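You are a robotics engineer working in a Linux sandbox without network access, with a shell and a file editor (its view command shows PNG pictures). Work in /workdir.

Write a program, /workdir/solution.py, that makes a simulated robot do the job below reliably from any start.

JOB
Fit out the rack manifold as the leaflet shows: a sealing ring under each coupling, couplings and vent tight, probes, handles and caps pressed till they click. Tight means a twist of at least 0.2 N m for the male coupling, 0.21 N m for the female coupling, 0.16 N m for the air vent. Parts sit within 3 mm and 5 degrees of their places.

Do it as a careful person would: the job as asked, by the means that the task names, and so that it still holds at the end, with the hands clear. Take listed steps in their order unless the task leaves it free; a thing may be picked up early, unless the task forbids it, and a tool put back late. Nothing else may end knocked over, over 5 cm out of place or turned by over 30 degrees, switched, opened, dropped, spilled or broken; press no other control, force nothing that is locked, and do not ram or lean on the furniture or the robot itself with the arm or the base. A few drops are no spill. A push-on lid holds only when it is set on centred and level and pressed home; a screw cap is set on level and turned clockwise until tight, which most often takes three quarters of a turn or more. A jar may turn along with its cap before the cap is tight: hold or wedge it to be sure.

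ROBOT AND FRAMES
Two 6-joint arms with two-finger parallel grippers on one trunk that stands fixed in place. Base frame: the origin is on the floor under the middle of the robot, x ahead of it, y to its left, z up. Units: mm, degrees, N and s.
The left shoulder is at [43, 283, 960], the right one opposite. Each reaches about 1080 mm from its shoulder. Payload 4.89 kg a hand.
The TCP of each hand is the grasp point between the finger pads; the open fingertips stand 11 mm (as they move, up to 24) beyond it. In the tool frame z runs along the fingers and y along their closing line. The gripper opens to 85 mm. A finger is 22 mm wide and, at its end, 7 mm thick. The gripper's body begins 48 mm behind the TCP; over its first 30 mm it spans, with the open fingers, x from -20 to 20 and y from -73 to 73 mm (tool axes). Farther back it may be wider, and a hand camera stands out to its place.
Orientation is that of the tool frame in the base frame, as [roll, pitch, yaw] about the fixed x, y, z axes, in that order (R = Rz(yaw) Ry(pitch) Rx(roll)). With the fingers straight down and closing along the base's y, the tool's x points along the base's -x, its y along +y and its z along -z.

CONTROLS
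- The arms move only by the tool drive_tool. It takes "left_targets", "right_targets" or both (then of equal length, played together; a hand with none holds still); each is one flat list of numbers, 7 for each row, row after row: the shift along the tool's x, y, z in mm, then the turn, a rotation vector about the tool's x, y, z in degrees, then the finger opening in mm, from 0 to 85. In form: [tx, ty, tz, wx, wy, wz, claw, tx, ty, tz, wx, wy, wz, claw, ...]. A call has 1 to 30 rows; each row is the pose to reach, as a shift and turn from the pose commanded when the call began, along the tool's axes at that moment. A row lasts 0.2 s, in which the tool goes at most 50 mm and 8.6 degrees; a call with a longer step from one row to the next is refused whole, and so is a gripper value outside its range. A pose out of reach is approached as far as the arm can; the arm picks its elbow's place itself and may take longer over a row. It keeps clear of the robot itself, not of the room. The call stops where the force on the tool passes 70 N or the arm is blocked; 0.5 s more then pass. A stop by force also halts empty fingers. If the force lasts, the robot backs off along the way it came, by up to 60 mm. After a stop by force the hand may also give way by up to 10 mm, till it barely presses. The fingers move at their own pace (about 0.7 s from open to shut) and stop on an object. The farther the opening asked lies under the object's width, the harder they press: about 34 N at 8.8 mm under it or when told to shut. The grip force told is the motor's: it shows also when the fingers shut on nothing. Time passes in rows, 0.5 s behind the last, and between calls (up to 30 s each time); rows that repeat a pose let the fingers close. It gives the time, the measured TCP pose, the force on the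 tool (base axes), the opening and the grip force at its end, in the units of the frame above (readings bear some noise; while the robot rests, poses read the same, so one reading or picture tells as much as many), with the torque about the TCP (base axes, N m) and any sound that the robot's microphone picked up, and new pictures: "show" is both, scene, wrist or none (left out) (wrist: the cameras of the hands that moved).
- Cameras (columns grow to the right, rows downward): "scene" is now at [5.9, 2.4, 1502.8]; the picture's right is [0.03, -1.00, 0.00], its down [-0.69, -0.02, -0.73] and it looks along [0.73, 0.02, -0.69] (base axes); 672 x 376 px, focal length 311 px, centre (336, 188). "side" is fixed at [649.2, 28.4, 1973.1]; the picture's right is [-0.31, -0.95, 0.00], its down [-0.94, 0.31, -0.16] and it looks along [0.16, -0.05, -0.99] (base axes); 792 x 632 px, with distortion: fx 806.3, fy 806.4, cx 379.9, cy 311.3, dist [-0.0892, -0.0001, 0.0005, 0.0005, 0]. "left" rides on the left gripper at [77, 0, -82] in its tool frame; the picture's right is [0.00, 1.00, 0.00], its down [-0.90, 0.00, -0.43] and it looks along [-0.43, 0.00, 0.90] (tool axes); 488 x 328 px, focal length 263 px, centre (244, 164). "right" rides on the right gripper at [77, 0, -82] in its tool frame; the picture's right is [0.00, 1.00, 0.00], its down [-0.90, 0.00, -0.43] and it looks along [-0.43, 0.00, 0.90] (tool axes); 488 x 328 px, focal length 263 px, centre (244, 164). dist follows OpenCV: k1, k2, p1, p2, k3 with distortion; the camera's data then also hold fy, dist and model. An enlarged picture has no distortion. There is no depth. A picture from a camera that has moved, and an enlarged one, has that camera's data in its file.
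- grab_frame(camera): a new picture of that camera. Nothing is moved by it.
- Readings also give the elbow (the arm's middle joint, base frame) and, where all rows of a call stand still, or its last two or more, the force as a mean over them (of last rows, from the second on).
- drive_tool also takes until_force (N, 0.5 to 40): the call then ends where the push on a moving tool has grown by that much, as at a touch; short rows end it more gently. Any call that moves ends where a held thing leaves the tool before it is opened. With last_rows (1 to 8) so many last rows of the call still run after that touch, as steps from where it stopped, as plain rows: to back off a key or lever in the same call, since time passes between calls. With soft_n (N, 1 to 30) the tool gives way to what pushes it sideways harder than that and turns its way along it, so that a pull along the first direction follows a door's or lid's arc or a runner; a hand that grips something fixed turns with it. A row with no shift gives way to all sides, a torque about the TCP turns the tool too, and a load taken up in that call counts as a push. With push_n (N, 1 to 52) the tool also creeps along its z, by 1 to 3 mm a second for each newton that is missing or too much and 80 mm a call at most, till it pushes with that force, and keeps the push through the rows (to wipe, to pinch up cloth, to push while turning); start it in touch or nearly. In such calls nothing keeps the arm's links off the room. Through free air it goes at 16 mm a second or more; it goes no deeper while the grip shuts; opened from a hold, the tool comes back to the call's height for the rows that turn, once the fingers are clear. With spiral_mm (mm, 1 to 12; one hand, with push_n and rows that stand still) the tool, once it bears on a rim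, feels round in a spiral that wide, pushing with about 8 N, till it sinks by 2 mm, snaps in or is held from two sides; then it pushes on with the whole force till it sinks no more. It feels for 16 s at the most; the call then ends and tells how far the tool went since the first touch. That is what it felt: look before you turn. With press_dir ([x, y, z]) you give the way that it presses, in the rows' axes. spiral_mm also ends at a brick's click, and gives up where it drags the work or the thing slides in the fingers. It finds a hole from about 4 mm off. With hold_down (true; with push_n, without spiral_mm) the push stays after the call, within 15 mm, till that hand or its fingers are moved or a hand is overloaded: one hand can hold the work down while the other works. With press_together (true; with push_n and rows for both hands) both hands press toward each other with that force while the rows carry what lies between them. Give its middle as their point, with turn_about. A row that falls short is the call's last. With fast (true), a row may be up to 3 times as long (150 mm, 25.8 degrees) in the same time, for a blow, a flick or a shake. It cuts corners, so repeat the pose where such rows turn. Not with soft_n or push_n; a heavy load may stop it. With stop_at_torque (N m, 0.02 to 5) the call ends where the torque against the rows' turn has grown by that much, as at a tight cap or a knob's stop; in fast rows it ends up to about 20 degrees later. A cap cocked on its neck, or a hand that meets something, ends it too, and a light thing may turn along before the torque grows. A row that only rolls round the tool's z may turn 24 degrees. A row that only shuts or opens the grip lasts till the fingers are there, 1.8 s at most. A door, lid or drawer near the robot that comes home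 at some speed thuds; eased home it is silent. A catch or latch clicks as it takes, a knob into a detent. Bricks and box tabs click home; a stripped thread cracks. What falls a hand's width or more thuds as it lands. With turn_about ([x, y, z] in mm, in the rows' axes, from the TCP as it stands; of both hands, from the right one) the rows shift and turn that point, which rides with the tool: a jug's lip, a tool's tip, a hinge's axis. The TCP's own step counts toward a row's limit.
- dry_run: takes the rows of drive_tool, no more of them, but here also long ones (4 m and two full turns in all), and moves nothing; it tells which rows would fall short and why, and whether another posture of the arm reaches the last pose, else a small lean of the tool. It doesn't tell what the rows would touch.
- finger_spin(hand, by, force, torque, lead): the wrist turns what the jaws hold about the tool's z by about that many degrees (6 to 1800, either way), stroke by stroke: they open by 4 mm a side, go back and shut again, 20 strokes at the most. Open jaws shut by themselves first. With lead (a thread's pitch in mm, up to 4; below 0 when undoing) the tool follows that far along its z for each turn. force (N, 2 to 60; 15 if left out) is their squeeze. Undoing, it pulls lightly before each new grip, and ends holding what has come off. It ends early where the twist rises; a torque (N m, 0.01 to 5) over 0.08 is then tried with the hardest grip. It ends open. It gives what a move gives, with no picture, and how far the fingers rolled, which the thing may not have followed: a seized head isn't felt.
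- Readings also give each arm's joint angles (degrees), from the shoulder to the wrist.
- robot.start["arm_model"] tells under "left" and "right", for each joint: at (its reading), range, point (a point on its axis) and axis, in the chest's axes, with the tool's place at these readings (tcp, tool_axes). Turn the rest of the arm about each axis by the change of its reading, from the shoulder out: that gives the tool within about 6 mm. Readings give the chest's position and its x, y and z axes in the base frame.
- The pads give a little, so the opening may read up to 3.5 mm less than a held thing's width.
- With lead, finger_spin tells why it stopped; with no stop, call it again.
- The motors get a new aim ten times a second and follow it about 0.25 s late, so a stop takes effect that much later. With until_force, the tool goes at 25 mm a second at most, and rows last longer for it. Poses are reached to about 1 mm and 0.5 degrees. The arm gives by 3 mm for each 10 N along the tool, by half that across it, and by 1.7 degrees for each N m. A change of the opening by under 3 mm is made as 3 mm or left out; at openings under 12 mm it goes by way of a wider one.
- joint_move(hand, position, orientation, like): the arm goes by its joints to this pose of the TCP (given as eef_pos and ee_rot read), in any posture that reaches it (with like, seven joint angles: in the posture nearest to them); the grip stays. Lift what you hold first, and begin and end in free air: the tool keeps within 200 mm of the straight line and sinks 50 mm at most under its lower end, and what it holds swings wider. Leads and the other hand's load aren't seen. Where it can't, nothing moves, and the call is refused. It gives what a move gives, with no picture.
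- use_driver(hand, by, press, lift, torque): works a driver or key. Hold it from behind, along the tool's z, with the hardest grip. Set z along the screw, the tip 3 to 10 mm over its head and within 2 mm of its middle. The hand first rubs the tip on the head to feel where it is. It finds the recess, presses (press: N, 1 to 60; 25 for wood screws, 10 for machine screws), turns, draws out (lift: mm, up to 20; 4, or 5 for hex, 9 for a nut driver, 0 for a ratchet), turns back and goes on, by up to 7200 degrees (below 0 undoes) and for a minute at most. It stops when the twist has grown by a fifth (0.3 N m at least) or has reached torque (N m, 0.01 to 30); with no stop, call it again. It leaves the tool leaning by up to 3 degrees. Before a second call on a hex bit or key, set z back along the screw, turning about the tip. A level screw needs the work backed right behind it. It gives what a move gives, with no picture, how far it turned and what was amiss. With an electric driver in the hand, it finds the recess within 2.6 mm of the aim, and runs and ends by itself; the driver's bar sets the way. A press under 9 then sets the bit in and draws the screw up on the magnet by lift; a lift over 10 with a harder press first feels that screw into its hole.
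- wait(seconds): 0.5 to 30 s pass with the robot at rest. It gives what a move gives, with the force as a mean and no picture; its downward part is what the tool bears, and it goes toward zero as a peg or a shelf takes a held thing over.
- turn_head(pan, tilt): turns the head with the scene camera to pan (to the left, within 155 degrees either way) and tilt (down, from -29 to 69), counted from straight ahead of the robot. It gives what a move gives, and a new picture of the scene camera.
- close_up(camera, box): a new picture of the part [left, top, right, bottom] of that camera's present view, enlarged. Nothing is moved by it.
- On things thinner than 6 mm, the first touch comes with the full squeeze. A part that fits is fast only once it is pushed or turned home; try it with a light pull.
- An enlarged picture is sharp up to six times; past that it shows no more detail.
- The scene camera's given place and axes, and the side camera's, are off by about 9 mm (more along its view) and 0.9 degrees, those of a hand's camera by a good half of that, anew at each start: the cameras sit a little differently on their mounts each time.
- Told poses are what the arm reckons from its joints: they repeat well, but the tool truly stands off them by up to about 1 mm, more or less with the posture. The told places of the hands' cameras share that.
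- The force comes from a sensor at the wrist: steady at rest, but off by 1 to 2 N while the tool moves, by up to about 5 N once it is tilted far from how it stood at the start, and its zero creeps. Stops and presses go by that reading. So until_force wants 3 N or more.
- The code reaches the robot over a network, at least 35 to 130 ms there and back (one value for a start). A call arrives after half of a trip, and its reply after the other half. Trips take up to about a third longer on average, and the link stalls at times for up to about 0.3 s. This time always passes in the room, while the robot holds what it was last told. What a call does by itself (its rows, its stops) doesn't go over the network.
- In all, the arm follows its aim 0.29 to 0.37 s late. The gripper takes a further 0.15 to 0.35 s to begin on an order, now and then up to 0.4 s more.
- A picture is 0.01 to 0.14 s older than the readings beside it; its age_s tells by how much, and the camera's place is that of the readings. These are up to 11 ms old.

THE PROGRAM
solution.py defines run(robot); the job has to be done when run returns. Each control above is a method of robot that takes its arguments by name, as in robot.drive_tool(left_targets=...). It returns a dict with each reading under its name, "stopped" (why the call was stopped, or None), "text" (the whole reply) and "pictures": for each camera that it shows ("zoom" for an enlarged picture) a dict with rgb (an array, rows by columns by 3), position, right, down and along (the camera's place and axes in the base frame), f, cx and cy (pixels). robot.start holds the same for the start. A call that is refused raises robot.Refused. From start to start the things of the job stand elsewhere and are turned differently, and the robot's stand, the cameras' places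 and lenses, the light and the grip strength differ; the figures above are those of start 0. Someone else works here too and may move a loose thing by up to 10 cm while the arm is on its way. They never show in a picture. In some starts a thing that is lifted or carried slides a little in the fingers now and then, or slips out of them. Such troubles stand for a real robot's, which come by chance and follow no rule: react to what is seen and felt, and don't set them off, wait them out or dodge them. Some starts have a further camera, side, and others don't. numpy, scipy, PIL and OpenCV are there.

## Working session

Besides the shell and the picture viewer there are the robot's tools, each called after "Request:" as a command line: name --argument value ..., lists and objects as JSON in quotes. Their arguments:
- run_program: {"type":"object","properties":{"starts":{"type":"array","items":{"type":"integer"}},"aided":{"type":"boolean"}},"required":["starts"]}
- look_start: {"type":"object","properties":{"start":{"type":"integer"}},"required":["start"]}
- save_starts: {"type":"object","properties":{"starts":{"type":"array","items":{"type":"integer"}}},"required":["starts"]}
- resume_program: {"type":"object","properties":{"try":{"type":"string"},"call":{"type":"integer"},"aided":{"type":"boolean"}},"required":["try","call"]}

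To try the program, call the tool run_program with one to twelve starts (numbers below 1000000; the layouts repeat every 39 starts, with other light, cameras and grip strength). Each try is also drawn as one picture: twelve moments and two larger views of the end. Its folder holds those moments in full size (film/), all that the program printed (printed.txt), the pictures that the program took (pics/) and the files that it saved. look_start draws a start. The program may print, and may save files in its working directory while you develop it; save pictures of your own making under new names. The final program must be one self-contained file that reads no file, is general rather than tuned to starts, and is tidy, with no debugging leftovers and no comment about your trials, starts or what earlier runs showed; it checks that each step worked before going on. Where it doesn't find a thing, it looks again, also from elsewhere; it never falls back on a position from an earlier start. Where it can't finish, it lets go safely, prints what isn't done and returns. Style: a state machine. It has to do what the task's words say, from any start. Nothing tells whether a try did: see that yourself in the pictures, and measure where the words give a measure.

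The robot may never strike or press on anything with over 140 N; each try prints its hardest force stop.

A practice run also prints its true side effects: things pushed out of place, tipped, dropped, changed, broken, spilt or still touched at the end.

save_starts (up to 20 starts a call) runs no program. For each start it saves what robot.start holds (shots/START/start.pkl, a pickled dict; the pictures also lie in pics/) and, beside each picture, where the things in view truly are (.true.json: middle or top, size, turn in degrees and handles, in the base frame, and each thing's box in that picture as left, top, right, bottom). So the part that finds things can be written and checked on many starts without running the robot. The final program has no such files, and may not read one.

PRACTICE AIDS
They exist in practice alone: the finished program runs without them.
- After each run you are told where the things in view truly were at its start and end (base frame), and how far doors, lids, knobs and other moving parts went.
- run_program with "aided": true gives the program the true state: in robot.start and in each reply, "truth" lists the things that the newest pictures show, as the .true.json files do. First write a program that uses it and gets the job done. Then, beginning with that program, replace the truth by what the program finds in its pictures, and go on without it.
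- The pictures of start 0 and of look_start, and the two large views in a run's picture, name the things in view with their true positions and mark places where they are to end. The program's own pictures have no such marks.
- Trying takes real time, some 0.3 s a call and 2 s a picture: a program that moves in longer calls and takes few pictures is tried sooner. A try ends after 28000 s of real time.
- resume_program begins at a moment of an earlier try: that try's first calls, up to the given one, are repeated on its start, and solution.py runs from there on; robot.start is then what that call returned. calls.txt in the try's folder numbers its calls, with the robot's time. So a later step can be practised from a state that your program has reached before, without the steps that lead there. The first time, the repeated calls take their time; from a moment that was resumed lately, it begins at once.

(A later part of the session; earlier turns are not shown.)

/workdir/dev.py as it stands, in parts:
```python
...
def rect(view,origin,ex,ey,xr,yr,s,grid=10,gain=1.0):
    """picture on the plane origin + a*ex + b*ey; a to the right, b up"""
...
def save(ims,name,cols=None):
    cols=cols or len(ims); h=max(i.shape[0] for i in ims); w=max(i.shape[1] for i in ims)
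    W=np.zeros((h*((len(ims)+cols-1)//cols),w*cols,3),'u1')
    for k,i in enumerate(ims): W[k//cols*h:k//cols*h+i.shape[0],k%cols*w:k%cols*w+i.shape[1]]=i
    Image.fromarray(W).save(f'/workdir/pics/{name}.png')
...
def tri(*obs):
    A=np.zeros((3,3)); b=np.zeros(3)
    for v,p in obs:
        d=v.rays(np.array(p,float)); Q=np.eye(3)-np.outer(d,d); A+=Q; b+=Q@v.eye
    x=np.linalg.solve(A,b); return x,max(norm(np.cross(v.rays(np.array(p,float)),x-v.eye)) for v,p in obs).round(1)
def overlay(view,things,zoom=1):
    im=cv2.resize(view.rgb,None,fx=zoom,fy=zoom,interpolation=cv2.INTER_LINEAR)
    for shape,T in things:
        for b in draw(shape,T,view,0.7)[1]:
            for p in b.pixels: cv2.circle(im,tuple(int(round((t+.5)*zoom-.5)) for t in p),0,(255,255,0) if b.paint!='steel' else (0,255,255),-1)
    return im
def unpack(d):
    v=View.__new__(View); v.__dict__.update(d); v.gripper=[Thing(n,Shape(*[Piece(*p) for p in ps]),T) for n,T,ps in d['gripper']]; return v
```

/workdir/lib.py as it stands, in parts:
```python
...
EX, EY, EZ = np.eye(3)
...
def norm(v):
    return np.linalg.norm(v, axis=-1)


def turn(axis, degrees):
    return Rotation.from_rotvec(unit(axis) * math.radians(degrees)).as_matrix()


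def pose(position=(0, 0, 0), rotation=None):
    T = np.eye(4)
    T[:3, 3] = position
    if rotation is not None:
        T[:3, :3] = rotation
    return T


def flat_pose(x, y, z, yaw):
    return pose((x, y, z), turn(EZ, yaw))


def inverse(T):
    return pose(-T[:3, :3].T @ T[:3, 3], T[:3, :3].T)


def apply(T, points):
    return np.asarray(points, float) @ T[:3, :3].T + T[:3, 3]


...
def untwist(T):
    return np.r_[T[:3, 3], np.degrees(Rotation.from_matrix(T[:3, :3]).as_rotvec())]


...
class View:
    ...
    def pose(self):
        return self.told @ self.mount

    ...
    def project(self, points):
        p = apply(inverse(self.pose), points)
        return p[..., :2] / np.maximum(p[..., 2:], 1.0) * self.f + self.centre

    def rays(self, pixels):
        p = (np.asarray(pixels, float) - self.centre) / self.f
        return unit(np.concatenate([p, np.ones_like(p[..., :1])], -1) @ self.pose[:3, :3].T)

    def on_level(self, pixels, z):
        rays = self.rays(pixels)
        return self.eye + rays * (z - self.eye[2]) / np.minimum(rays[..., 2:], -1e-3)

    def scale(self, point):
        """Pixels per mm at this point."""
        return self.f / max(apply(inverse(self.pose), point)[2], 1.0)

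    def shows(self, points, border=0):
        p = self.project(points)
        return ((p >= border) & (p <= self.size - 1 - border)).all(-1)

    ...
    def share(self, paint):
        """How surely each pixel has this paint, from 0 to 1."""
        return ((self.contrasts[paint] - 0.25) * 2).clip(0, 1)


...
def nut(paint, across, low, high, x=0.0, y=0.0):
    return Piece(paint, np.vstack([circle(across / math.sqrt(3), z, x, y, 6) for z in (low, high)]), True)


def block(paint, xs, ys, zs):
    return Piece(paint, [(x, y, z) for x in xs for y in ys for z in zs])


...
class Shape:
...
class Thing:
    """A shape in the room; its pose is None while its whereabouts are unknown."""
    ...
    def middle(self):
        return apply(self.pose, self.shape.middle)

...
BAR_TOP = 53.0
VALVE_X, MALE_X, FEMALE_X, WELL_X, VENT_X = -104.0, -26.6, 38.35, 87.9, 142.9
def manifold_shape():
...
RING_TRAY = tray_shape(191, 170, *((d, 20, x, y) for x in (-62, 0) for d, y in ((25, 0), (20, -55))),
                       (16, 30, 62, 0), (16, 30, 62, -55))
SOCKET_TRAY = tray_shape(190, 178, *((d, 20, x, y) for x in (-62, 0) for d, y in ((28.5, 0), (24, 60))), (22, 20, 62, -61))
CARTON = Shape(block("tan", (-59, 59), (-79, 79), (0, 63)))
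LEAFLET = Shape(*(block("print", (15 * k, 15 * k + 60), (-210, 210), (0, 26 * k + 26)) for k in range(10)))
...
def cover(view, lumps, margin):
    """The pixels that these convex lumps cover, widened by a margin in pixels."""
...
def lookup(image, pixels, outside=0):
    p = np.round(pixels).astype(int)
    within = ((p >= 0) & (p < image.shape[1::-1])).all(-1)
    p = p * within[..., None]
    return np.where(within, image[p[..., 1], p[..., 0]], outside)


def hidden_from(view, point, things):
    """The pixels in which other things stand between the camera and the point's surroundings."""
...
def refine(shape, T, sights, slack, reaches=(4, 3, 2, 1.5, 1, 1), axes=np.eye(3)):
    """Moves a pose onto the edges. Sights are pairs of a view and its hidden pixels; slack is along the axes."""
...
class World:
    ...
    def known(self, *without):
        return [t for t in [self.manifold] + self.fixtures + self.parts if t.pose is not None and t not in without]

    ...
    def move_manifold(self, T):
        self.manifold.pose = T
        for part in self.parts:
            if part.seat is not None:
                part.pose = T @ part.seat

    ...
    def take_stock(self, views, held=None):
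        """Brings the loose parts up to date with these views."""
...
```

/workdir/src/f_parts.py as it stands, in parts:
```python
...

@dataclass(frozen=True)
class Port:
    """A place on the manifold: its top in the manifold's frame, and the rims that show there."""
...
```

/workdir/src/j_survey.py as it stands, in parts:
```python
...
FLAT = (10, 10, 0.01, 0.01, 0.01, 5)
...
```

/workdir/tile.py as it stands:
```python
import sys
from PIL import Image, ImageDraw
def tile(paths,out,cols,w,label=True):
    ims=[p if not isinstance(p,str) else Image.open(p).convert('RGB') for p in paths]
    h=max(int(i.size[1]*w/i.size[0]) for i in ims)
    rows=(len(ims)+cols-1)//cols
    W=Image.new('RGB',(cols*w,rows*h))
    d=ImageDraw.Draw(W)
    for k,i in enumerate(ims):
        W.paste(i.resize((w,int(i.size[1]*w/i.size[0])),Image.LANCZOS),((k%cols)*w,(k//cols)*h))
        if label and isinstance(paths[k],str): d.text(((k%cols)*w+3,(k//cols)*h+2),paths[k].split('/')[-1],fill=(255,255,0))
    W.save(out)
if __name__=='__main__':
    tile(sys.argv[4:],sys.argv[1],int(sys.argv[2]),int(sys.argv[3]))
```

```bash
cd /workdir && cat exp/devtools.py exp/e5.py dev.py build.py fake.py; ls pics | head -100; ls runs
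```

```text
import pickle as _pickle, time as _time
np.set_printoptions(precision=2, suppress=True, linewidth=170)
class Rec:
    """Records every call (without the pixels) in log.pkl."""
    def __init__(self, robot):
        self._r = robot; self.start = dict(robot.start); self.Refused = robot.Refused; self._n = 0
        if 'arm_model' not in self.start or len(self.start.get('pictures',{}))<3:
            self.start['arm_model']=_pickle.load(open('/workdir/shots/0/start.pkl','rb'))['arm_model']
            self.start['pictures']={c:robot.grab_frame(camera=c)['pictures'][c] for c in ('scene','left','right')}
            self.start.update({k:v for k,v in robot.wait(seconds=0.5).items() if k!='pictures'}); self._n=4
        self._f = open('log.pkl', 'wb'); self._dump('start', {}, self.start); self._t = _time.time()
    def _dump(self, name, kw, r):
        r = dict(r); r['real']=_time.time()
        if 'pictures' in r: r['pictures'] = {c: {k: v for k, v in p.items() if k != 'rgb'} for c, p in r['pictures'].items()}
        _pickle.dump((self._n, name, kw, r), self._f); self._f.flush()
    def __getattr__(self, name):
        fn = getattr(self._r, name)
        def call(**kw):
            r = fn(**kw); self._n += 1; self._dump(name, kw, r); return r
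        return call
def setup(robot):
    robot=Rec(robot); link=Link(robot); W=World()
    return robot, link, W, Arm(link,'left',W), Arm(link,'right',W)
def say(tag,r,arm):
    print(tag,'| n',arm.link.robot._n,'t',r.get('clock'),'stop',r.get('stopped'),'pos',arm.pose[:3,3],'F',arm.force,'tq',arm.reading('wrist_torque'),'open',arm.opening,'grip',arm.reading('finger_force'),
          {k:v for k,v in r.items() if not k.startswith(('left','right','chest','head','clock','stopped','text','pictures','truth'))})
def truth(r,name): return [(t['name'],t['centre'],t['yaw'],t['tilt']) for t in r.get('truth',[]) if name in t['name']]
def pack(v): return dict(rgb=v.rgb,told=v.told,mount=v.mount,f=v.f,centre=v.centre,size=v.size,balance=v.balance,gripper=[(t.name,t.pose,[(p.paint,p.corners,p.is_round) for p in t.shape.pieces]) for t in v.gripper])
def run(robot):
    robot,link,W,L,R=setup(robot); t0=_time.time()
    for a in (L,R): a.park()
    head=Camera(link,'scene'); views=[head.close_up(np.array([770,y,790.]),420) for y in (0,)]
    T,score=spot_manifold(W,views); print('scene',untwist(T),score); W.move_manifold(T)
    out={'head':[pack(v) for v in views+[head.picture()]],'views':[]}
    for a in (L,R):
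        calibrate(a); print('time',link.readings['clock'],_time.time()-t0)
        if a is R and robot.start['head pan, tilt']==[1.5,43.3]:
            for port in VALVES.values():
                eyes=[]
                for k in range(3):
                    v=a.look(W.place(port),170,40,eyes); eyes.append(v.eye); out.setdefault('valve',[]).append(pack(v))
        out['views']+=[pack(v) for v in overview(a)]; a.park(); print('time',link.readings['clock'],_time.time()-t0)
    out.update(level=W.level,manifold=W.manifold.pose,mounts={a.name:a.camera.mount for a in (L,R)},balance={a.name:a.camera.balance for a in (L,R)})
    _pickle.dump(out,open('survey.pkl','wb'))
"""offline helpers"""
import pickle, glob, json, os
from PIL import Image
from lib import *
from tile import tile
np.set_printoptions(precision=2,suppress=True,linewidth=170)
def calls(run):
    out=[]
    with open(f'{run}/log.pkl','rb') as f:
        while True:
            try: out.append(pickle.load(f))
            except Exception: break
    return out
def tool_pose(st,h): return pose(st[h+'_eef_pos'],Rotation.from_euler('xyz',st[h+'_ee_rot'],degrees=True).as_matrix())
def shots(run):
    """list of (call no, camera, picture dict with rgb, state, file)"""
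    files=[f for f in sorted(glob.glob(f'{run}/pics/*.png'),key=lambda f:int(os.path.basename(f).split('_')[0])) if not os.path.basename(f).startswith('000')]
    out=[]; st={}
    for n,name,kw,r in calls(run):
        st=dict(st); st.update({k:v for k,v in r.items() if k!='pictures'})
        if name=='start': continue
        for c,p in r.get('pictures',{}).items():
            f=next(f for f in files if f.endswith(f'_{c}.png')); files.remove(f)
            p=dict(p); p['rgb']=np.array(Image.open(f).convert('RGB'))
            out.append((n,kw.get('camera',c),p,st,f))
    return out
def rect(view,origin,ex,ey,xr,yr,s,grid=10,gain=1.0):
    """picture on the plane origin + a*ex + b*ey; a to the right, b up"""
    a=np.arange(xr[0],xr[1],1/s); b=np.arange(yr[1],yr[0],-1/s)
    P=np.asarray(origin)+a[None,:,None]*np.asarray(ex)+b[:,None,None]*np.asarray(ey)
    im=sample(view.rgb,view.project(P)); im=(255*(im/255.)**(1/gain)).astype('u1')
    if grid:
        o=im.copy()
        for v in range(int(np.ceil(xr[0]/grid))*grid,int(xr[1]),grid):
            x=int(round((v-xr[0])*s)); cv2.line(o,(x,0),(x,im.shape[0]),(255,255,0) if v else (255,0,255),1)
        for v in range(int(np.ceil(yr[0]/grid))*grid,int(yr[1]),grid):
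            y=int(round((yr[1]-v)*s)); cv2.line(o,(0,y),(im.shape[1],y),(255,255,0) if v else (255,0,255),1)
        im=cv2.addWeighted(im,0.75,o,0.25,0)
        st=grid*(2 if grid*s<32 else 1)
        for v in range(int(np.ceil(xr[0]/st))*st,int(xr[1]),st): cv2.putText(im,str(v),(int((v-xr[0])*s)-8,10),0,0.33,(255,255,0),1)
        for v in range(int(np.ceil(yr[0]/st))*st,int(yr[1]),st): cv2.putText(im,str(v),(0,int((yr[1]-v)*s)+3),0,0.33,(255,255,0),1)
    return im
def save(ims,name,cols=None):
    cols=cols or len(ims); h=max(i.shape[0] for i in ims); w=max(i.shape[1] for i in ims)
    W=np.zeros((h*((len(ims)+cols-1)//cols),w*cols,3),'u1')
    for k,i in enumerate(ims): W[k//cols*h:k//cols*h+i.shape[0],k%cols*w:k%cols*w+i.shape[1]]=i
    Image.fromarray(W).save(f'/workdir/pics/{name}.png')
MOUNT0={'right':twist([-5.98,.16,-7.89,.04,-.24,-.33]),'left':twist([-1.2,.3,-11.5,-.72,-.05,-.13])}
def views0(run): return [View(s[2],MOUNT0.get(s[1])) for s in shots(run)]
def ld(f,mount=None):
    p=json.load(open(f+'.json')); p['rgb']=np.array(Image.open(f+'.png').convert('RGB')); return View(p,mount)
def tri(*obs):
    A=np.zeros((3,3)); b=np.zeros(3)
    for v,p in obs:
        d=v.rays(np.array(p,float)); Q=np.eye(3)-np.outer(d,d); A+=Q; b+=Q@v.eye
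    x=np.linalg.solve(A,b); return x,max(norm(np.cross(v.rays(np.array(p,float)),x-v.eye)) for v,p in obs).round(1)
def overlay(view,things,zoom=1):
    im=cv2.resize(view.rgb,None,fx=zoom,fy=zoom,interpolation=cv2.INTER_LINEAR)
    for shape,T in things:
        for b in draw(shape,T,view,0.7)[1]:
            for p in b.pixels: cv2.circle(im,tuple(int(round((t+.5)*zoom-.5)) for t in p),0,(255,255,0) if b.paint!='steel' else (0,255,255),-1)
    return im
def unpack(d):
    v=View.__new__(View); v.__dict__.update(d); v.gripper=[Thing(n,Shape(*[Piece(*p) for p in ps]),T) for n,T,ps in d['gripper']]; return v
"""usage: build.py [exp/x.py]  -> solution.py ; also writes lib.py (sources only) for offline use"""
import glob, sys
src=''.join(open(f).read() for f in sorted(glob.glob('/workdir/src/*.py')))
open('/workdir/lib.py','w').write(src)
if len(sys.argv)>1:
    src+='\n\n'+open('/workdir/exp/devtools.py').read()+'\n\n'+open(sys.argv[1]).read()
open('/workdir/solution.py','w').write(src.rstrip()+'\n')
"""kinematic dry check of an experiment: fake.py START"""
import sys, pickle, runpy, os, numpy as np
from lib import *
class Fake:
    class Refused(Exception): pass
    def __init__(s,n):
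        s.start=pickle.load(open(f'/workdir/shots/{n}/start.pkl','rb')); s.st={k:v for k,v in s.start.items() if k!='pictures'}
    def drive_tool(s,**kw):
        for h in ('left','right'):
            if h+'_targets' in kw:
                r=np.array(kw[h+'_targets']).reshape(-1,7); T=pose(s.st[h+'_eef_pos'],Rotation.from_euler('xyz',s.st[h+'_ee_rot'],degrees=True).as_matrix())@twist(r[-1])
                s.st[h+'_eef_pos']=list(T[:3,3]); s.st[h+'_ee_rot']=list(Rotation.from_matrix(T[:3,:3]).as_euler('xyz',degrees=True)); s.st[h+'_opening']=r[-1,6]
                if '-v' in sys.argv: print(h,T[:3,3].round())
        return dict(s.st)
    def grab_frame(s,camera): return {'pictures':{camera:s.start['pictures'][camera]}}
    def close_up(s,camera,box): return {'pictures':{'zoom':s.start['pictures'][camera]}}
    def __getattr__(s,n): return lambda **kw: dict(s.st)
os.chdir('/tmp'); runpy.run_path('/workdir/solution.py')['run'](Fake(int(sys.argv[1])))
cal7.pkl
cal8.pkl
lay0.png
lay1.png
lay2.png
m1.png
m2.png
parts0.pkl
003_start0
004_start0
005_start0
006_start0
007_start0
008_start0
009_start0
010_start0
011_start0
011_start21
011_start5
```

View /workdir/start0/pics/000_scene.png

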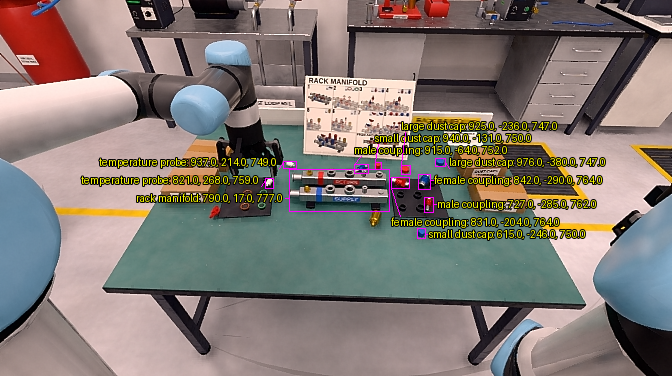

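View /workdir/pics/lay0.png

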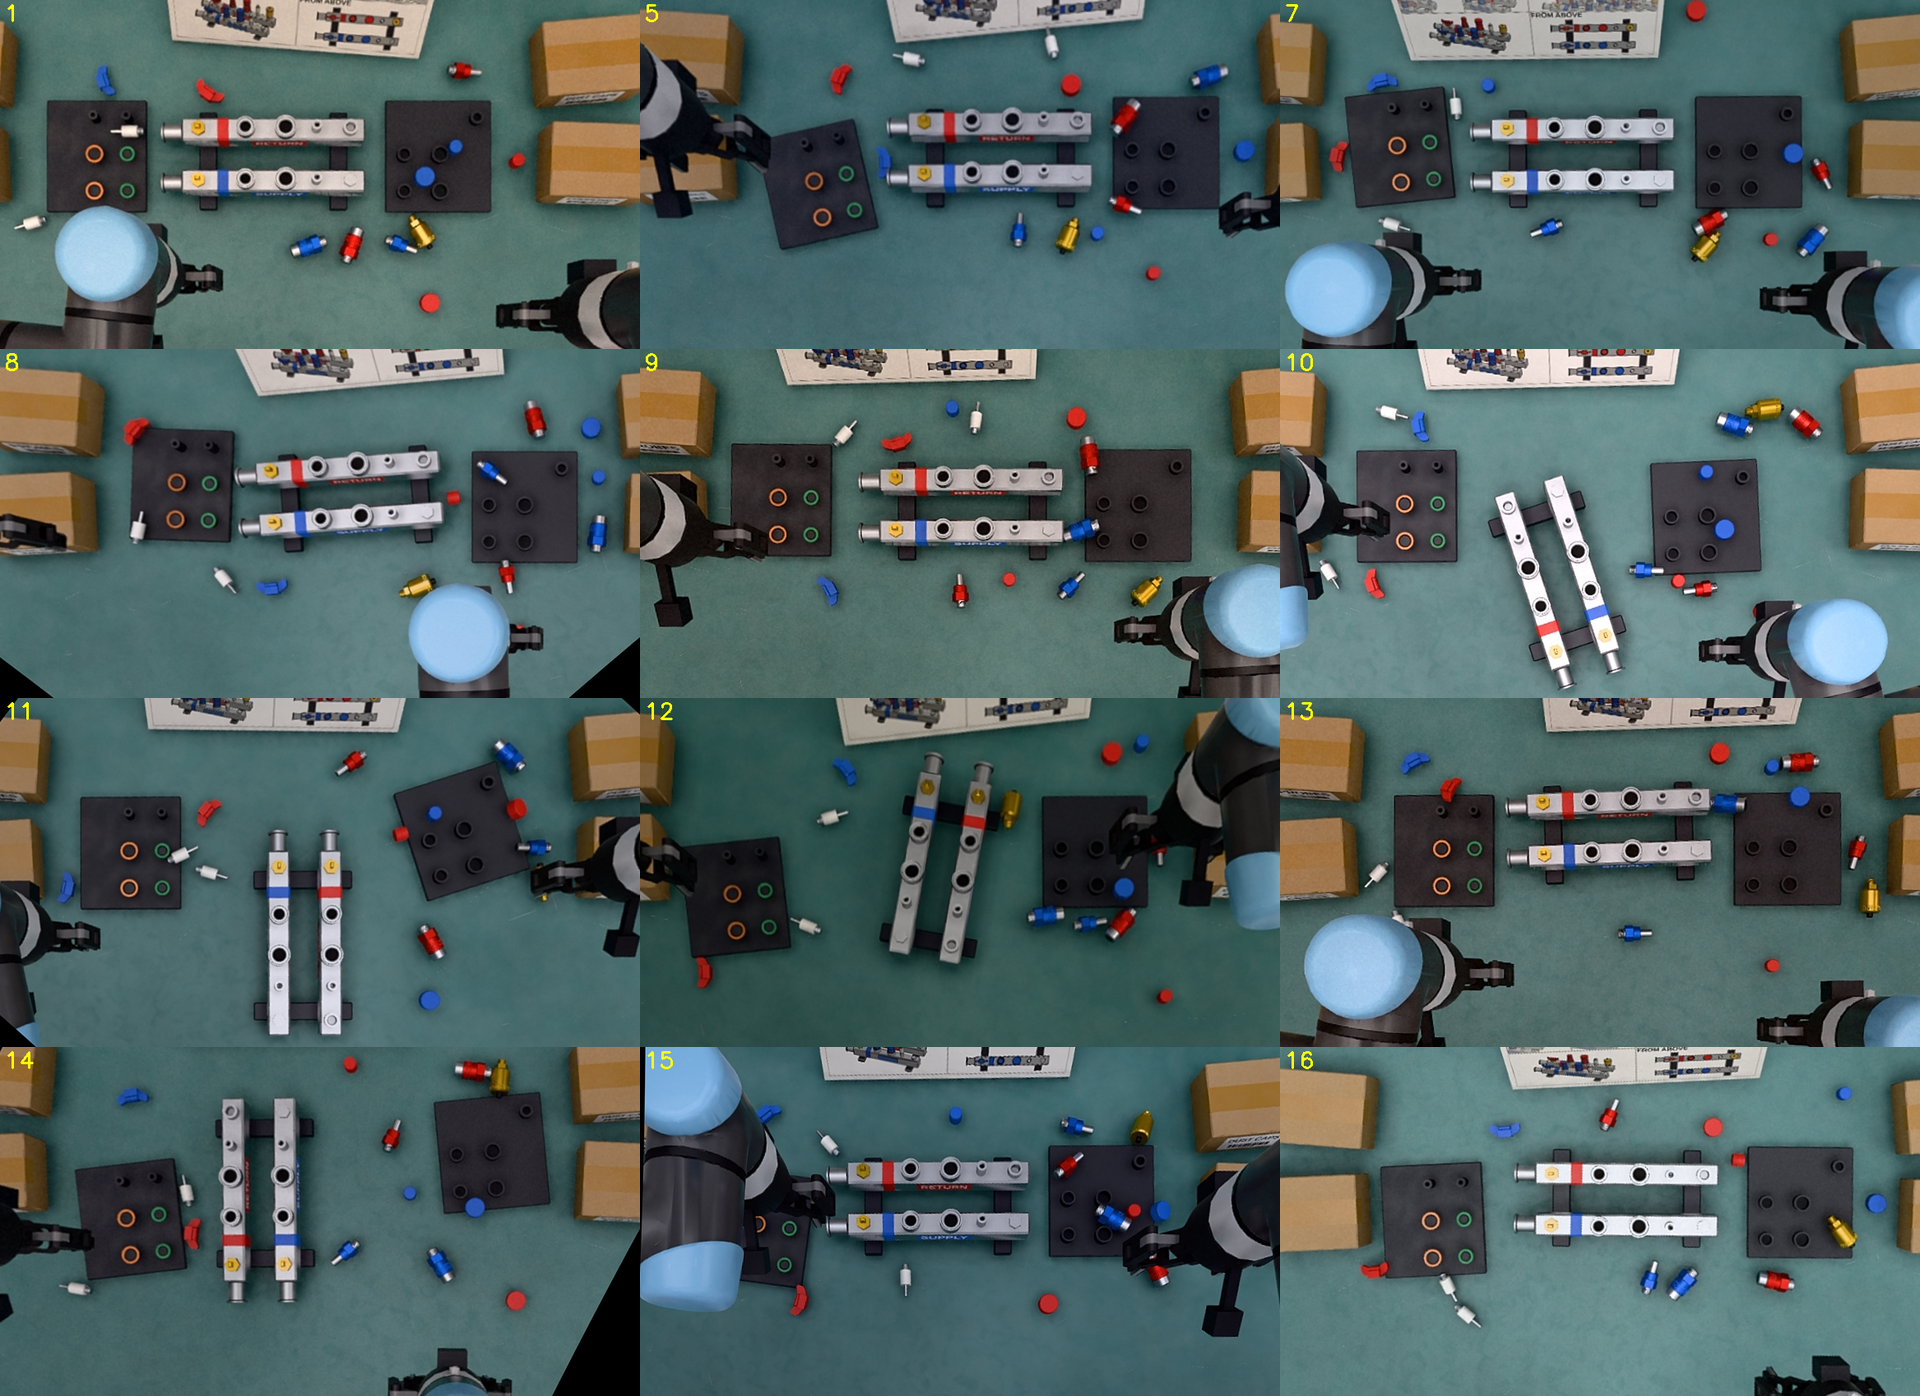

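```bash
cd /workdir && python3 build.py exp/e5.py && cat > t1.py <<'E'
from dev import *
import time,sys
for s in (0,5,21):
    d=pickle.load(open(f'runs/011_start{s}/survey.pkl','rb'))
    views=[unpack(v) for v in d['views']]
    save([v.rgb for v in views],f'ov{s}',5)
    print(len(views),views[0].rgb.shape,[round(v.scale(v.on_level(v.size/2,740)),2) for v in views])
E
python3 t1.py
```

```text
18 (328, 488, 3) [np.float64(1.08), np.float64(1.05), np.float64(1.06), np.float64(1.08), np.float64(1.09), np.float64(1.08), np.float64(1.09), np.float64(1.09), np.float64(1.06), np.float64(1.08), np.float64(1.09), np.float64(1.09), np.float64(1.08), np.float64(1.05), np.float64(1.05), np.float64(1.08), np.float64(1.08), np.float64(1.09)]
18 (328, 488, 3) [np.float64(1.08), np.float64(1.06), np.float64(1.06), np.float64(1.08), np.float64(1.1), np.float64(1.09), np.float64(1.09), np.float64(1.09), np.float64(1.09), np.float64(1.08), np.float64(1.06), np.float64(1.06), np.float64(1.08), np.float64(1.09), np.float64(1.09), np.float64(1.09), np.float64(1.09), np.float64(1.08)]
18 (328, 488, 3) [np.float64(1.08), np.float64(1.06), np.float64(1.08), np.float64(1.09), np.float64(1.1), np.float64(1.1), np.float64(1.1), np.float64(1.09), np.float64(1.06), np.float64(1.06), np.float64(1.08), np.float64(1.08), np.float64(1.09), np.float64(1.09), np.float64(1.09), np.float64(1.08), np.float64(1.09), np.float64(1.07)]
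```

View /workdir/pics/ov21.png

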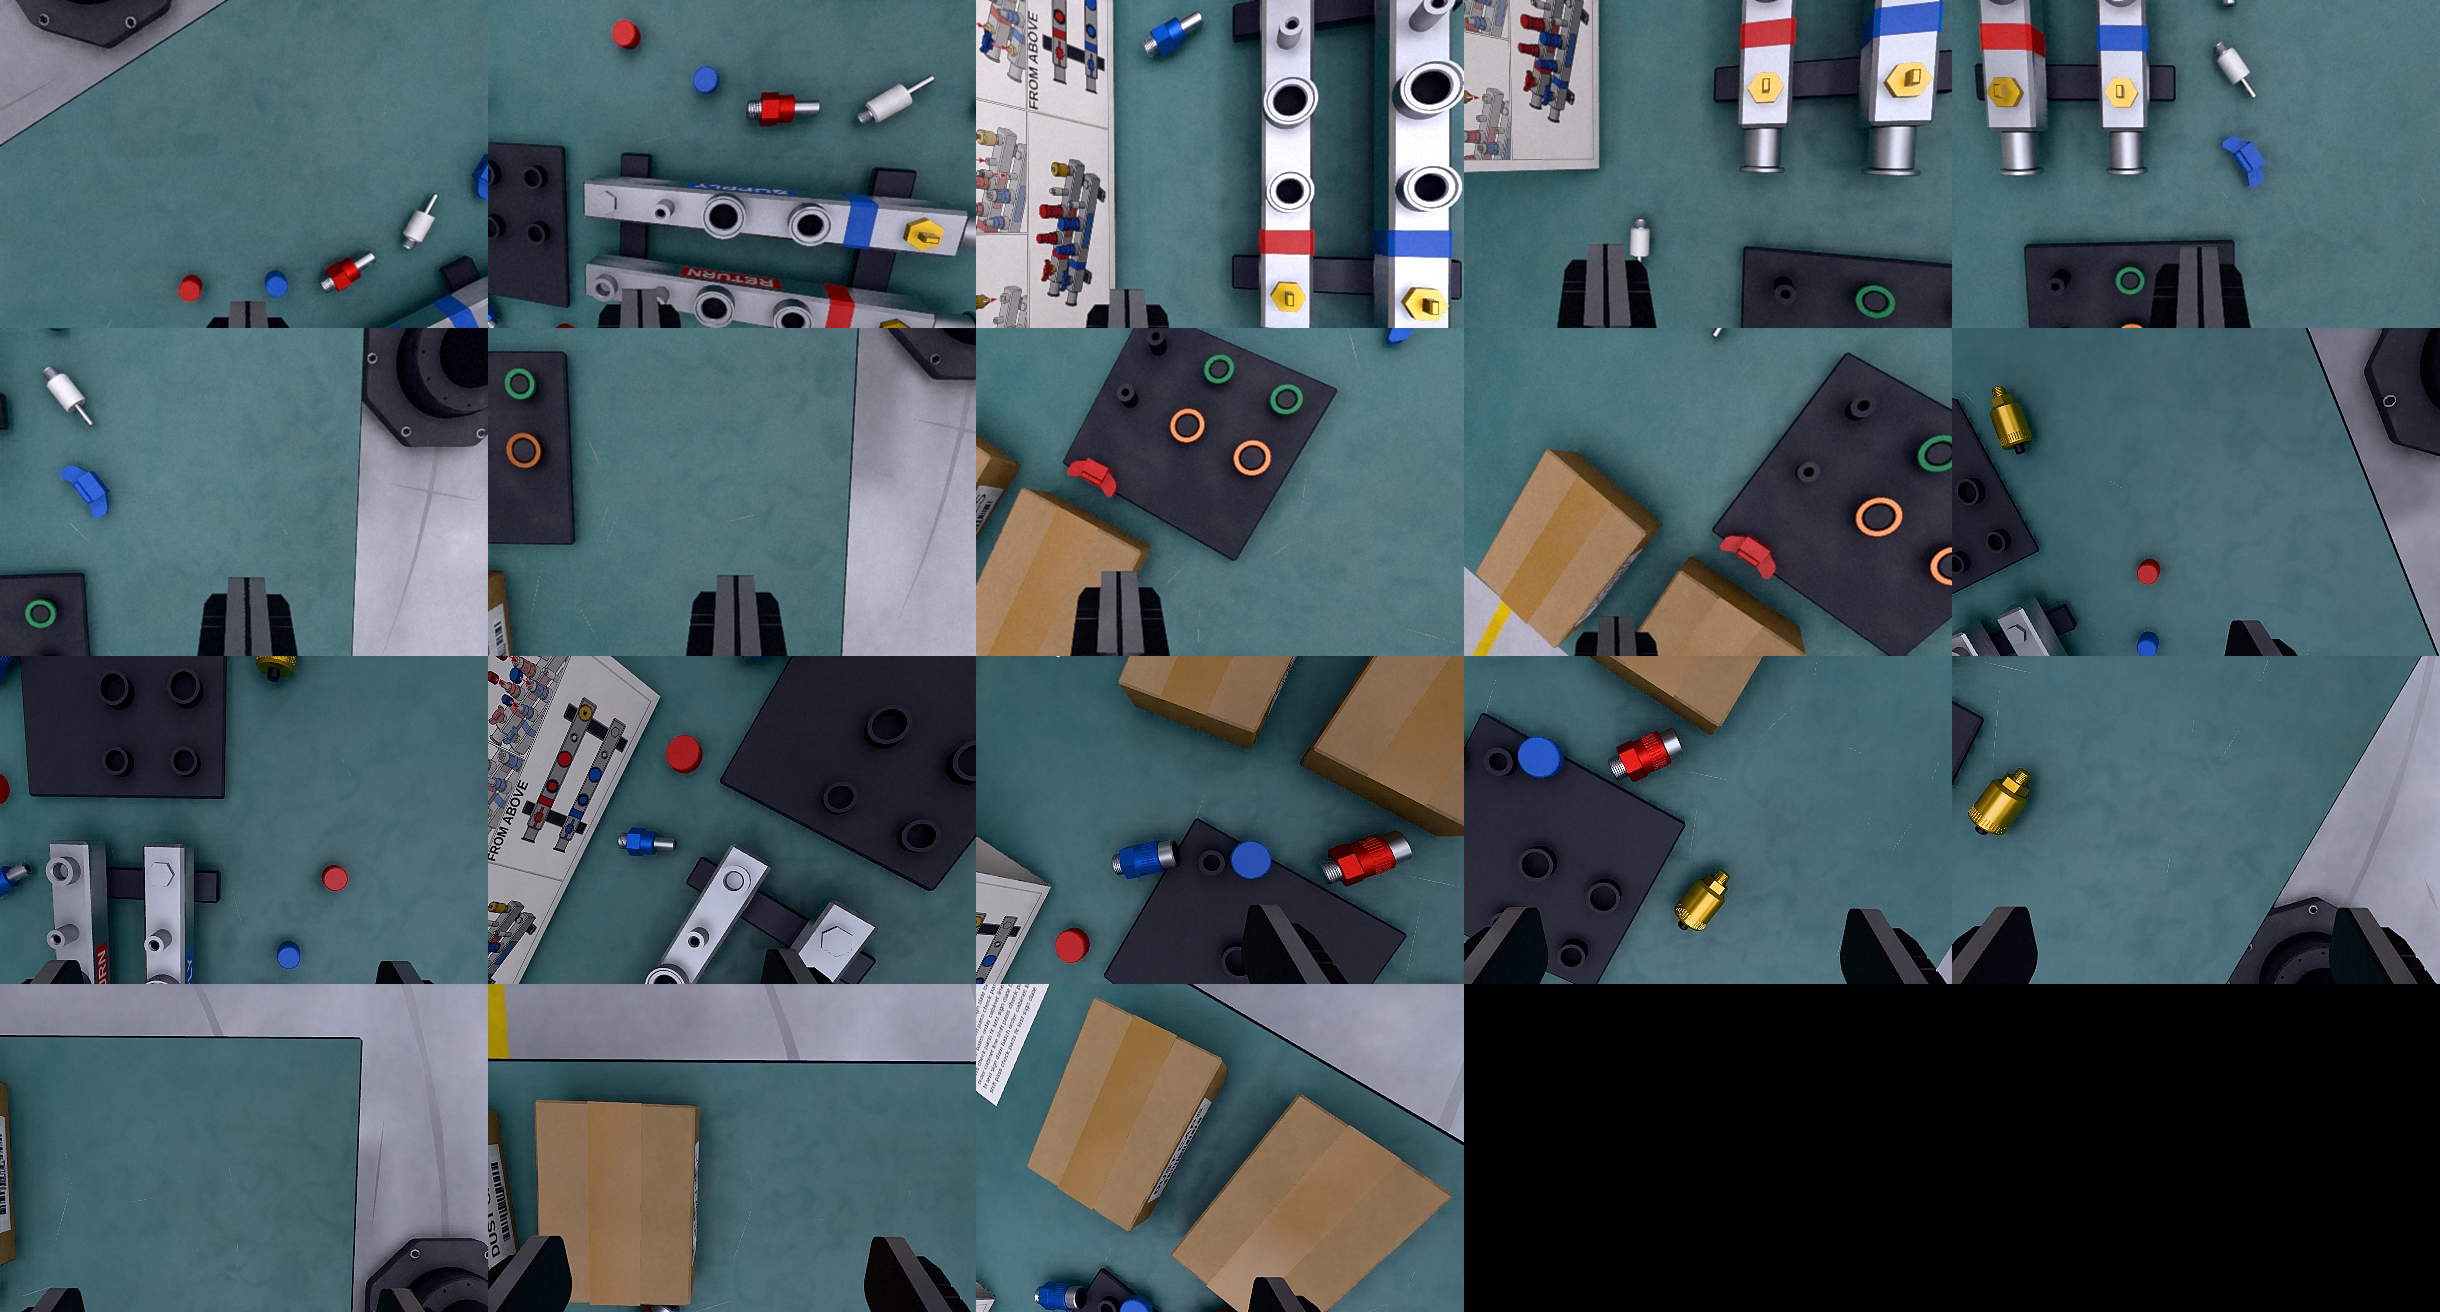

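```bash
cd /workdir && python3 - <<'E'
s=open('src/j_survey.py').read()
s+='''

def mosaic(views, paint, z, low, high, step):
    """How surely the level z has this paint, rows along y and columns along x; NaN where no view shows it."""
    x, y = np.meshgrid(np.arange(low[0], high[0], step), np.arange(low[1], high[1], step))
    points = np.stack([x, y, np.full_like(x, z)], -1)
    total, count = np.zeros(x.shape), np.zeros(x.shape)
    for view in views:
        pixels = view.project(points)
        hand = cover(view, [apply(t.pose, piece.corners) for t in view.gripper for piece in t.shape.pieces], 8)
        weight = ~lookup(hand, pixels, True) * view.rays(pixels)[..., 2] ** 6
        total, count = total + weight * lookup(view.share(paint), pixels), count + weight
    return np.where(count > 0, total / np.maximum(count, 1e-9), np.nan)


def spot_faces(world, views, paint, height, half, yaws, most, edge_only=False):
    """The poses of up to so many level rectangles of one paint; of a leaning board only the front edge counts."""
    step, rim = 4.0, 14.0
    low, high = world.AREA[0] - 100, world.AREA[1] + 100
    image = np.nan_to_num(mosaic(views, paint, world.level + height, low, high, step) * 2 - 1).astype(np.float32)
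    span = np.arange(-int((norm(half) + 2 * rim) / step), int((norm(half) + 2 * rim) / step) + 1) * step
    grid = np.stack([*np.meshgrid(span, span), np.zeros((len(span),) * 2)], -1)
    scores = []
    for yaw in yaws:
        local = (grid @ turn(EZ, yaw))[..., :2]
        outside = (abs(local) - half).max(-1)
        ring = (outside / step + 0.5).clip(0, 1) * (outside < rim) * ~(edge_only & (local[..., 0] > 0))
        face = (0.5 - outside / step).clip(0, 1) * np.where(outside > -rim, 1, 0.3)
        scores.append(cv2.filter2D(image, -1, 0.6 * face / face.sum() - 0.4 * ring / ring.sum(), borderType=cv2.BORDER_CONSTANT))
    scores, found = np.array(scores), []
    while len(found) < most and scores.max() > 0.5:
        k, row, column = np.unravel_index(scores.argmax(), scores.shape)
        found.append(flat_pose(low[0] + column * step, low[1] + row * step, world.level, yaws[k]))
        print(paint, scores.max())
        rows, columns = np.ogrid[:scores.shape[1], :scores.shape[2]]
        scores[:, np.hypot(rows - row, columns - column) * step < 1.8 * min(half)] = 0
    return found


def find_fixtures(world, views):
    """Finds the trays, the cartons and the leaflet."""
    def fitted(name, shape, T):
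        sights = [(v, hidden_from(v, T[:3, 3], [world.manifold])) for v in views if v.shows(apply(T, shape.corners)).mean() > 0.3]
        outline = Shape(shape.pieces[0])
        return Thing(name, shape, refine(outline, T, sights, FLAT, (8, 6, 4, 3)))

    quarter = np.arange(-45, 45, 3.0)
    trays = sorted(spot_faces(world, views, "black", 10, (95, 87), quarter, 2), key=lambda T: -T[1, 3])
    world.fixtures = [fitted("tray", RING_TRAY if T[1, 3] > world.manifold.middle[1] else SOCKET_TRAY, T) for T in trays]
    world.fixtures += [fitted("carton", CARTON, T) for T in spot_faces(world, views, "tan", 63, CARTON.high[:2], quarter, 4)]
    world.fixtures += [Thing("leaflet", LEAFLET, T @ pose((-20, 0, 0)))
                       for T in spot_faces(world, views, "white", 0, (20, 210), np.arange(-20, 20.1, 1.0), 1, True)]
'''
open('src/j_survey.py','w').write(s)
E
python3 build.py exp/e5.py && cat > t1.py <<'E'
from dev import *
import time,sys
def world(s,run='011'):
    d=pickle.load(open(f'runs/{run}_start{s}/survey.pkl','rb'))
    views=[unpack(v) for v in d['views']]
    W=World(); W.level=d['level']; W.move_manifold(d['manifold']); return W,views
if __name__=='__main__':
  for s in map(int,sys.argv[1:]):
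    W,views=world(s); t=time.time()
    find_fixtures(W,views); print(time.time()-t)
    for f in W.fixtures: print(f.name,untwist(f.pose))
    t=time.time(); W.take_stock(views); print('stock',time.time()-t)
    for p in W.parts: print(p.name, None if p.pose is None else (p.middle, p.pose[:3,2], round(p.quality,2)))
    save([overlay(v,[(t.shape,t.pose) for t in W.known() if v.shows(apply(t.pose,t.shape.corners)).any() and t.name!='manifold']) for v in views],f'ov{s}',4)
E
python3 t1.py 21
```

```text
black 0.8106165
black 0.72821546
tan 0.82646114
tan 0.81048745
tan 0.7277465
white 0.69977885
2.215853691101074
tray [846.15 437.7  739.57  -0.    -0.     1.4 ]
tray [ 900.19 -182.39  739.57    0.      0.      0.25]
carton [ 881.11 -431.81  739.57    0.      0.     -2.14]
carton [1049.54 -422.09  739.57    0.     -0.      4.88]
carton [1048.69  618.6   739.57   -0.      0.     -4.71]
leaflet [1088.     75.65  739.57    0.      0.      1.  ]Traceback (most recent call last):
  File "/workdir/t1.py", line 12, in <module>
    t=time.time(); W.take_stock(views); print('stock',time.time()-t)
                   ~~~~~~~~~~~~^^^^^^^
  File "/workdir/lib.py", line 905, in take_stock
    one_of_each = {p.kind: p for p in reversed(open_parts)}
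                   ^^^^^^^^^
  File "<string>", line 24, in __hash__
TypeError: unhashable type: 'numpy.ndarray'
```

```bash
cd /workdir && sed -i 's/@dataclass(frozen=True)\nclass Kind/X/' src/f_parts.py && python3 - <<'E'
s=open('src/f_parts.py').read()
s=s.replace('@dataclass(frozen=True)\nclass Kind','@dataclass(frozen=True, eq=False)\nclass Kind')
open('src/f_parts.py','w').write(s)
E
python3 build.py exp/e5.py && python3 t1.py 21 5 0 2>&1 | grep -v '^black\|^tan\|^white 0'
```

```text
2.164585828781128
tray [846.15 437.7  739.57  -0.    -0.     1.4 ]
tray [ 900.19 -182.39  739.57    0.      0.      0.25]
carton [ 881.11 -431.81  739.57    0.      0.     -2.14]
carton [1049.54 -422.09  739.57    0.     -0.      4.88]
carton [1048.69  618.6   739.57   -0.      0.     -4.71]
leaflet [1088.     75.65  739.57    0.      0.      1.  ]
stock 21.728050231933594
red male coupling None
blue male coupling None
red female coupling (array([ 864.67, -305.18,  754.31]), array([-0.6 , -0.8 , -0.01]), np.float64(0.68))
blue female coupling (array([1015.86, -214.81,  756.64]), array([-0.72, -0.68,  0.13]), np.float64(0.68))
red handle (array([902.47, 513.08, 764.94]), array([0.  , 0.98, 0.18]), np.float64(0.63))
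blue handle (array([744.6 , 273.98, 745.52]), array([ 0.83,  0.56, -0.01]), np.float64(0.64))
red small cap (array([762.88, 111.88, 754.55]), array([ 0.11,  0.89, -0.45]), np.float64(0.49))
blue small cap (array([1029.7 ,   -6.29,  749.07]), array([-0.4 ,  0.9 , -0.15]), np.float64(0.4))
red large cap (array([1038.17,  -98.95,  747.64]), array([0., 0., 1.]), np.float64(0.92))
blue large cap (array([ 936.71, -262.11,  762.52]), array([0.33, 0.07, 0.94]), np.float64(0.73))
brass air vent (array([ 760.41, -217.97,  755.95]), array([0.16, 0.99, 0.  ]), np.float64(0.73))
green small ring None
orange large ring None
white probe (array([1038.47,  359.74,  747.94]), array([-0.03, -1.  ,  0.01]), np.float64(0.69))
green small ring None
orange large ring None
white probe (array([ 496.67, -138.58,  750.6 ]), array([0.1 , 0.93, 0.36]), np.float64(0.43))
2.2226483821868896
tray [750.43 263.06 740.27   0.    -0.    12.75]
tray [ 800.55 -329.46  740.27    0.     -0.     -0.04]
carton [950.26 470.38 740.27  -0.     0.    -3.93]
carton [780.14 479.49 740.27   0.     0.     2.91]
leaflet [1012.11  -82.09  740.27    0.      0.      6.  ]
stock 15.411950588226318
red male coupling (array([ 709.21, -257.84,  760.88]), array([-0.34, -0.94, -0.02]), np.float64(0.62))
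blue male coupling (array([668.95, -80.15, 753.22]), array([ 0.99, -0.08, -0.09]), np.float64(0.57))
red female coupling (array([ 852.7 , -256.86,  763.58]), array([ 0.81, -0.58,  0.06]), np.float64(0.59))
blue female coupling (array([ 927.33, -398.49,  754.43]), array([ 0.33, -0.94, -0.01]), np.float64(0.67))
red handle (array([927.57, 221.49, 747.46]), array([-0.37, -0.93,  0.03]), np.float64(0.81))
blue handle (array([784.26, 146.41, 748.15]), array([-0.03,  1.  ,  0.04]), np.float64(0.8))
red small cap (array([ 596.68, -305.77,  749.11]), array([0.03, 0.06, 1.  ]), np.float64(0.8))
blue small cap (array([ 664.55, -211.62,  749.52]), array([0.01, 0.02, 1.  ]), np.float64(0.83))
red large cap (array([ 916.48, -168.73,  748.75]), array([-0.  , -0.08,  1.  ]), np.float64(0.8))
blue large cap (array([ 804.54, -460.87,  748.6 ]), array([ 0.11, -0.04,  0.99]), np.float64(0.81))
brass air vent (array([ 659.72, -163.92,  757.74]), array([-0.92,  0.38, -0.05]), np.float64(0.51))
green small ring None
orange large ring None
white probe (array([1054.96,  622.6 ,  751.38]), array([-0.1 , -0.93,  0.35]), np.float64(0.48))
green small ring None
orange large ring None
white probe (array([960.09, 103.41, 750.2 ]), array([-0.23, -0.97,  0.03]), np.float64(0.57))
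2.046978712081909
tray [754.64 333.7  740.07  -0.    -0.     6.32]
tray [ 775.56 -258.33  740.07   -0.     -0.      0.4 ]
carton [ 779.69 -527.88  740.07   -0.      0.     -2.37]
carton [950.35 518.47 740.07   0.     0.    -4.22]
carton [ 949.95 -516.92  740.07   -0.      0.      4.96]
carton [780.88 528.76 740.07  -0.    -0.     2.71]
leaflet [1000.03  -42.95  740.07    0.      0.     -3.  ]
stock 15.690089464187622
red male coupling (array([ 727.59, -283.74,  762.31]), array([-0.94,  0.33, -0.08]), np.float64(0.54))
blue male coupling (array([915.39, -63.62, 750.93]), array([-0.54,  0.83, -0.12]), np.float64(0.57))
red female coupling (array([ 831.35, -203.22,  762.96]), array([ 0.37,  0.93, -0.02]), np.float64(0.54))
blue female coupling (array([ 841.82, -289.43,  763.64]), array([-0.9 ,  0.44,  0.01]), np.float64(0.52))
red handle (array([679.  , 423.89, 751.07]), array([ 0.07,  0.86, -0.51]), np.float64(0.78))
blue handle (array([941.43, 297.96, 748.94]), array([-0.7 ,  0.72, -0.01]), np.float64(0.82))
red small cap (array([ 939.09, -130.79,  749.79]), array([0.01, 0.  , 1.  ]), np.float64(0.63))
blue small cap (array([ 614.55, -245.4 ,  750.4 ]), array([0.03, 0.03, 1.  ]), np.float64(0.68))
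red large cap (array([ 924.  , -234.24,  747.18]), array([0.1 , 0.15, 0.98]), np.float64(0.77))
blue large cap (array([ 976.97, -378.58,  751.28]), array([ 0.01, -0.08,  1.  ]), np.float64(0.7))
brass air vent (array([ 663.49, -103.46,  756.7 ]), array([ 0.95, -0.3 ,  0.03]), np.float64(0.52))
green small ring (array([701.58, 269.31, 764.22]), array([-0.08, -0.36,  0.93]), np.float64(0.66))
orange large ring None
white probe (array([937.1 , 212.58, 751.3 ]), array([-0.48, -0.87,  0.04]), np.float64(0.63))
green small ring (array([765.01, 277.28, 766.32]), array([ 0.36, -0.14,  0.92]), np.float64(0.5))
orange large ring None
white probe (array([821.96, 267.62, 760.79]), array([-0.98,  0.21, -0.05]), np.float64(0.58))
```

```bash
cd /workdir
python3 - <<'E'
from dev import *
d=pickle.load(open('runs/011_start0/survey.pkl','rb'))
V=[unpack(v) for v in d['valve']]
M=d['manifold']; sh=manifold_shape()
ims=[]
for k,v in enumerate(V):
    y=42.2 if k<3 else -42.2
    s=Shape(nut("brass", 22, BAR_TOP, 60, VALVE_X, y),block("red", (VALVE_X - 4.5, VALVE_X + 4.5), (y - 2.5, y + 2.5), (60, 71)))
    ims.append(overlay(v,[(s,M)]))
save(ims,'m1',3)
print(pickle.load(open('shots/0/start.pkl','rb'))['arm_model']['right']['range'])
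E
```

```text
[[-170.0, 170.0], [-95.0, 112.0], [0.0, 0.0], [2.0, 164.0], [-66.0, 273.0], [-170.0, 170.0], [-175.0, 175.0]]
```

View /workdir/pics/m1.png

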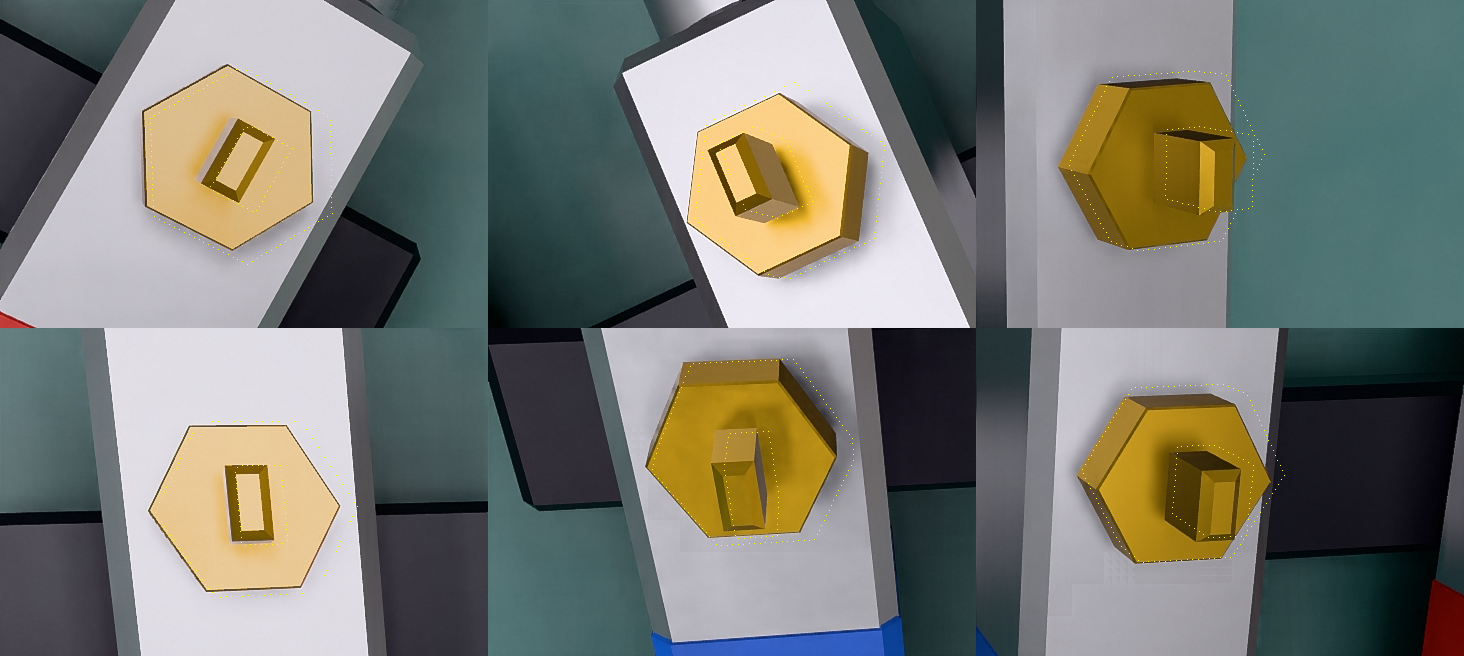

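```bash
cd /workdir && python3 - <<'E'
from dev import *
d=pickle.load(open('runs/011_start0/survey.pkl','rb'))
V=[unpack(v) for v in d['valve']]
M=d['manifold']; I=inverse(M)
def t(*o): x,e=tri(*o); return apply(I,x),e
print('top',t((V[0],(238,160.5)),(V[1],(245,173)),(V[2],(247,176))))
print('hex top',t((V[0],(228,157)),(V[1],(281.5,183.5))))
print('top b',t((V[3],(249,173)),(V[4],(253,171)),(V[5],(247,178))))
for z in (71,):
  for p in [(240,131),(262,143),(236,190),(214,178)]: print(apply(I,V[0].on_level(np.array(p,float),740+z)))
  for p in [(237,119),(274,138),(238,202),(202,182)]: print(apply(I,V[0].on_level(np.array(p,float),740+z-1.5)))
for p in [(228,65),(311,110),(313,201),(233,250),(145,205),(143,112)]: print(apply(I,V[0].on_level(np.array(p,float),740+60)))
ims=[]
for k in (2,4,5):
    ims.append(rect(V[k],apply(M,(-104,42.2 if k<3 else -42.2,60)),M[:3,0],M[:3,1],(-20,20),(-20,20),10,5))
save(ims,'m1')
E
```

```text
top (array([-104.04,   40.03,   71.45]), np.float64(0.2))
hex top (array([-104.22,   40.04,   58.77]), np.float64(0.2))
top b (array([-104.14,  -43.45,   71.13]), np.float64(0.7))
[-107.3    38.42   70.93]
[-107.3    41.36   70.93]
[-100.8    41.44   70.93]
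[-100.84   38.51   70.93]
[-108.46   37.57   69.43]
[-108.6    42.49   69.43]
[-99.62  42.52  69.43]
[-99.74  37.67  69.43]
[-114.39   34.2    59.93]
[-114.6    46.     59.93]
[-104.23   52.01   59.93]
[-93.78  46.13  59.93]
[-93.82  33.96  59.93]
[-104.     28.21   59.93]
```

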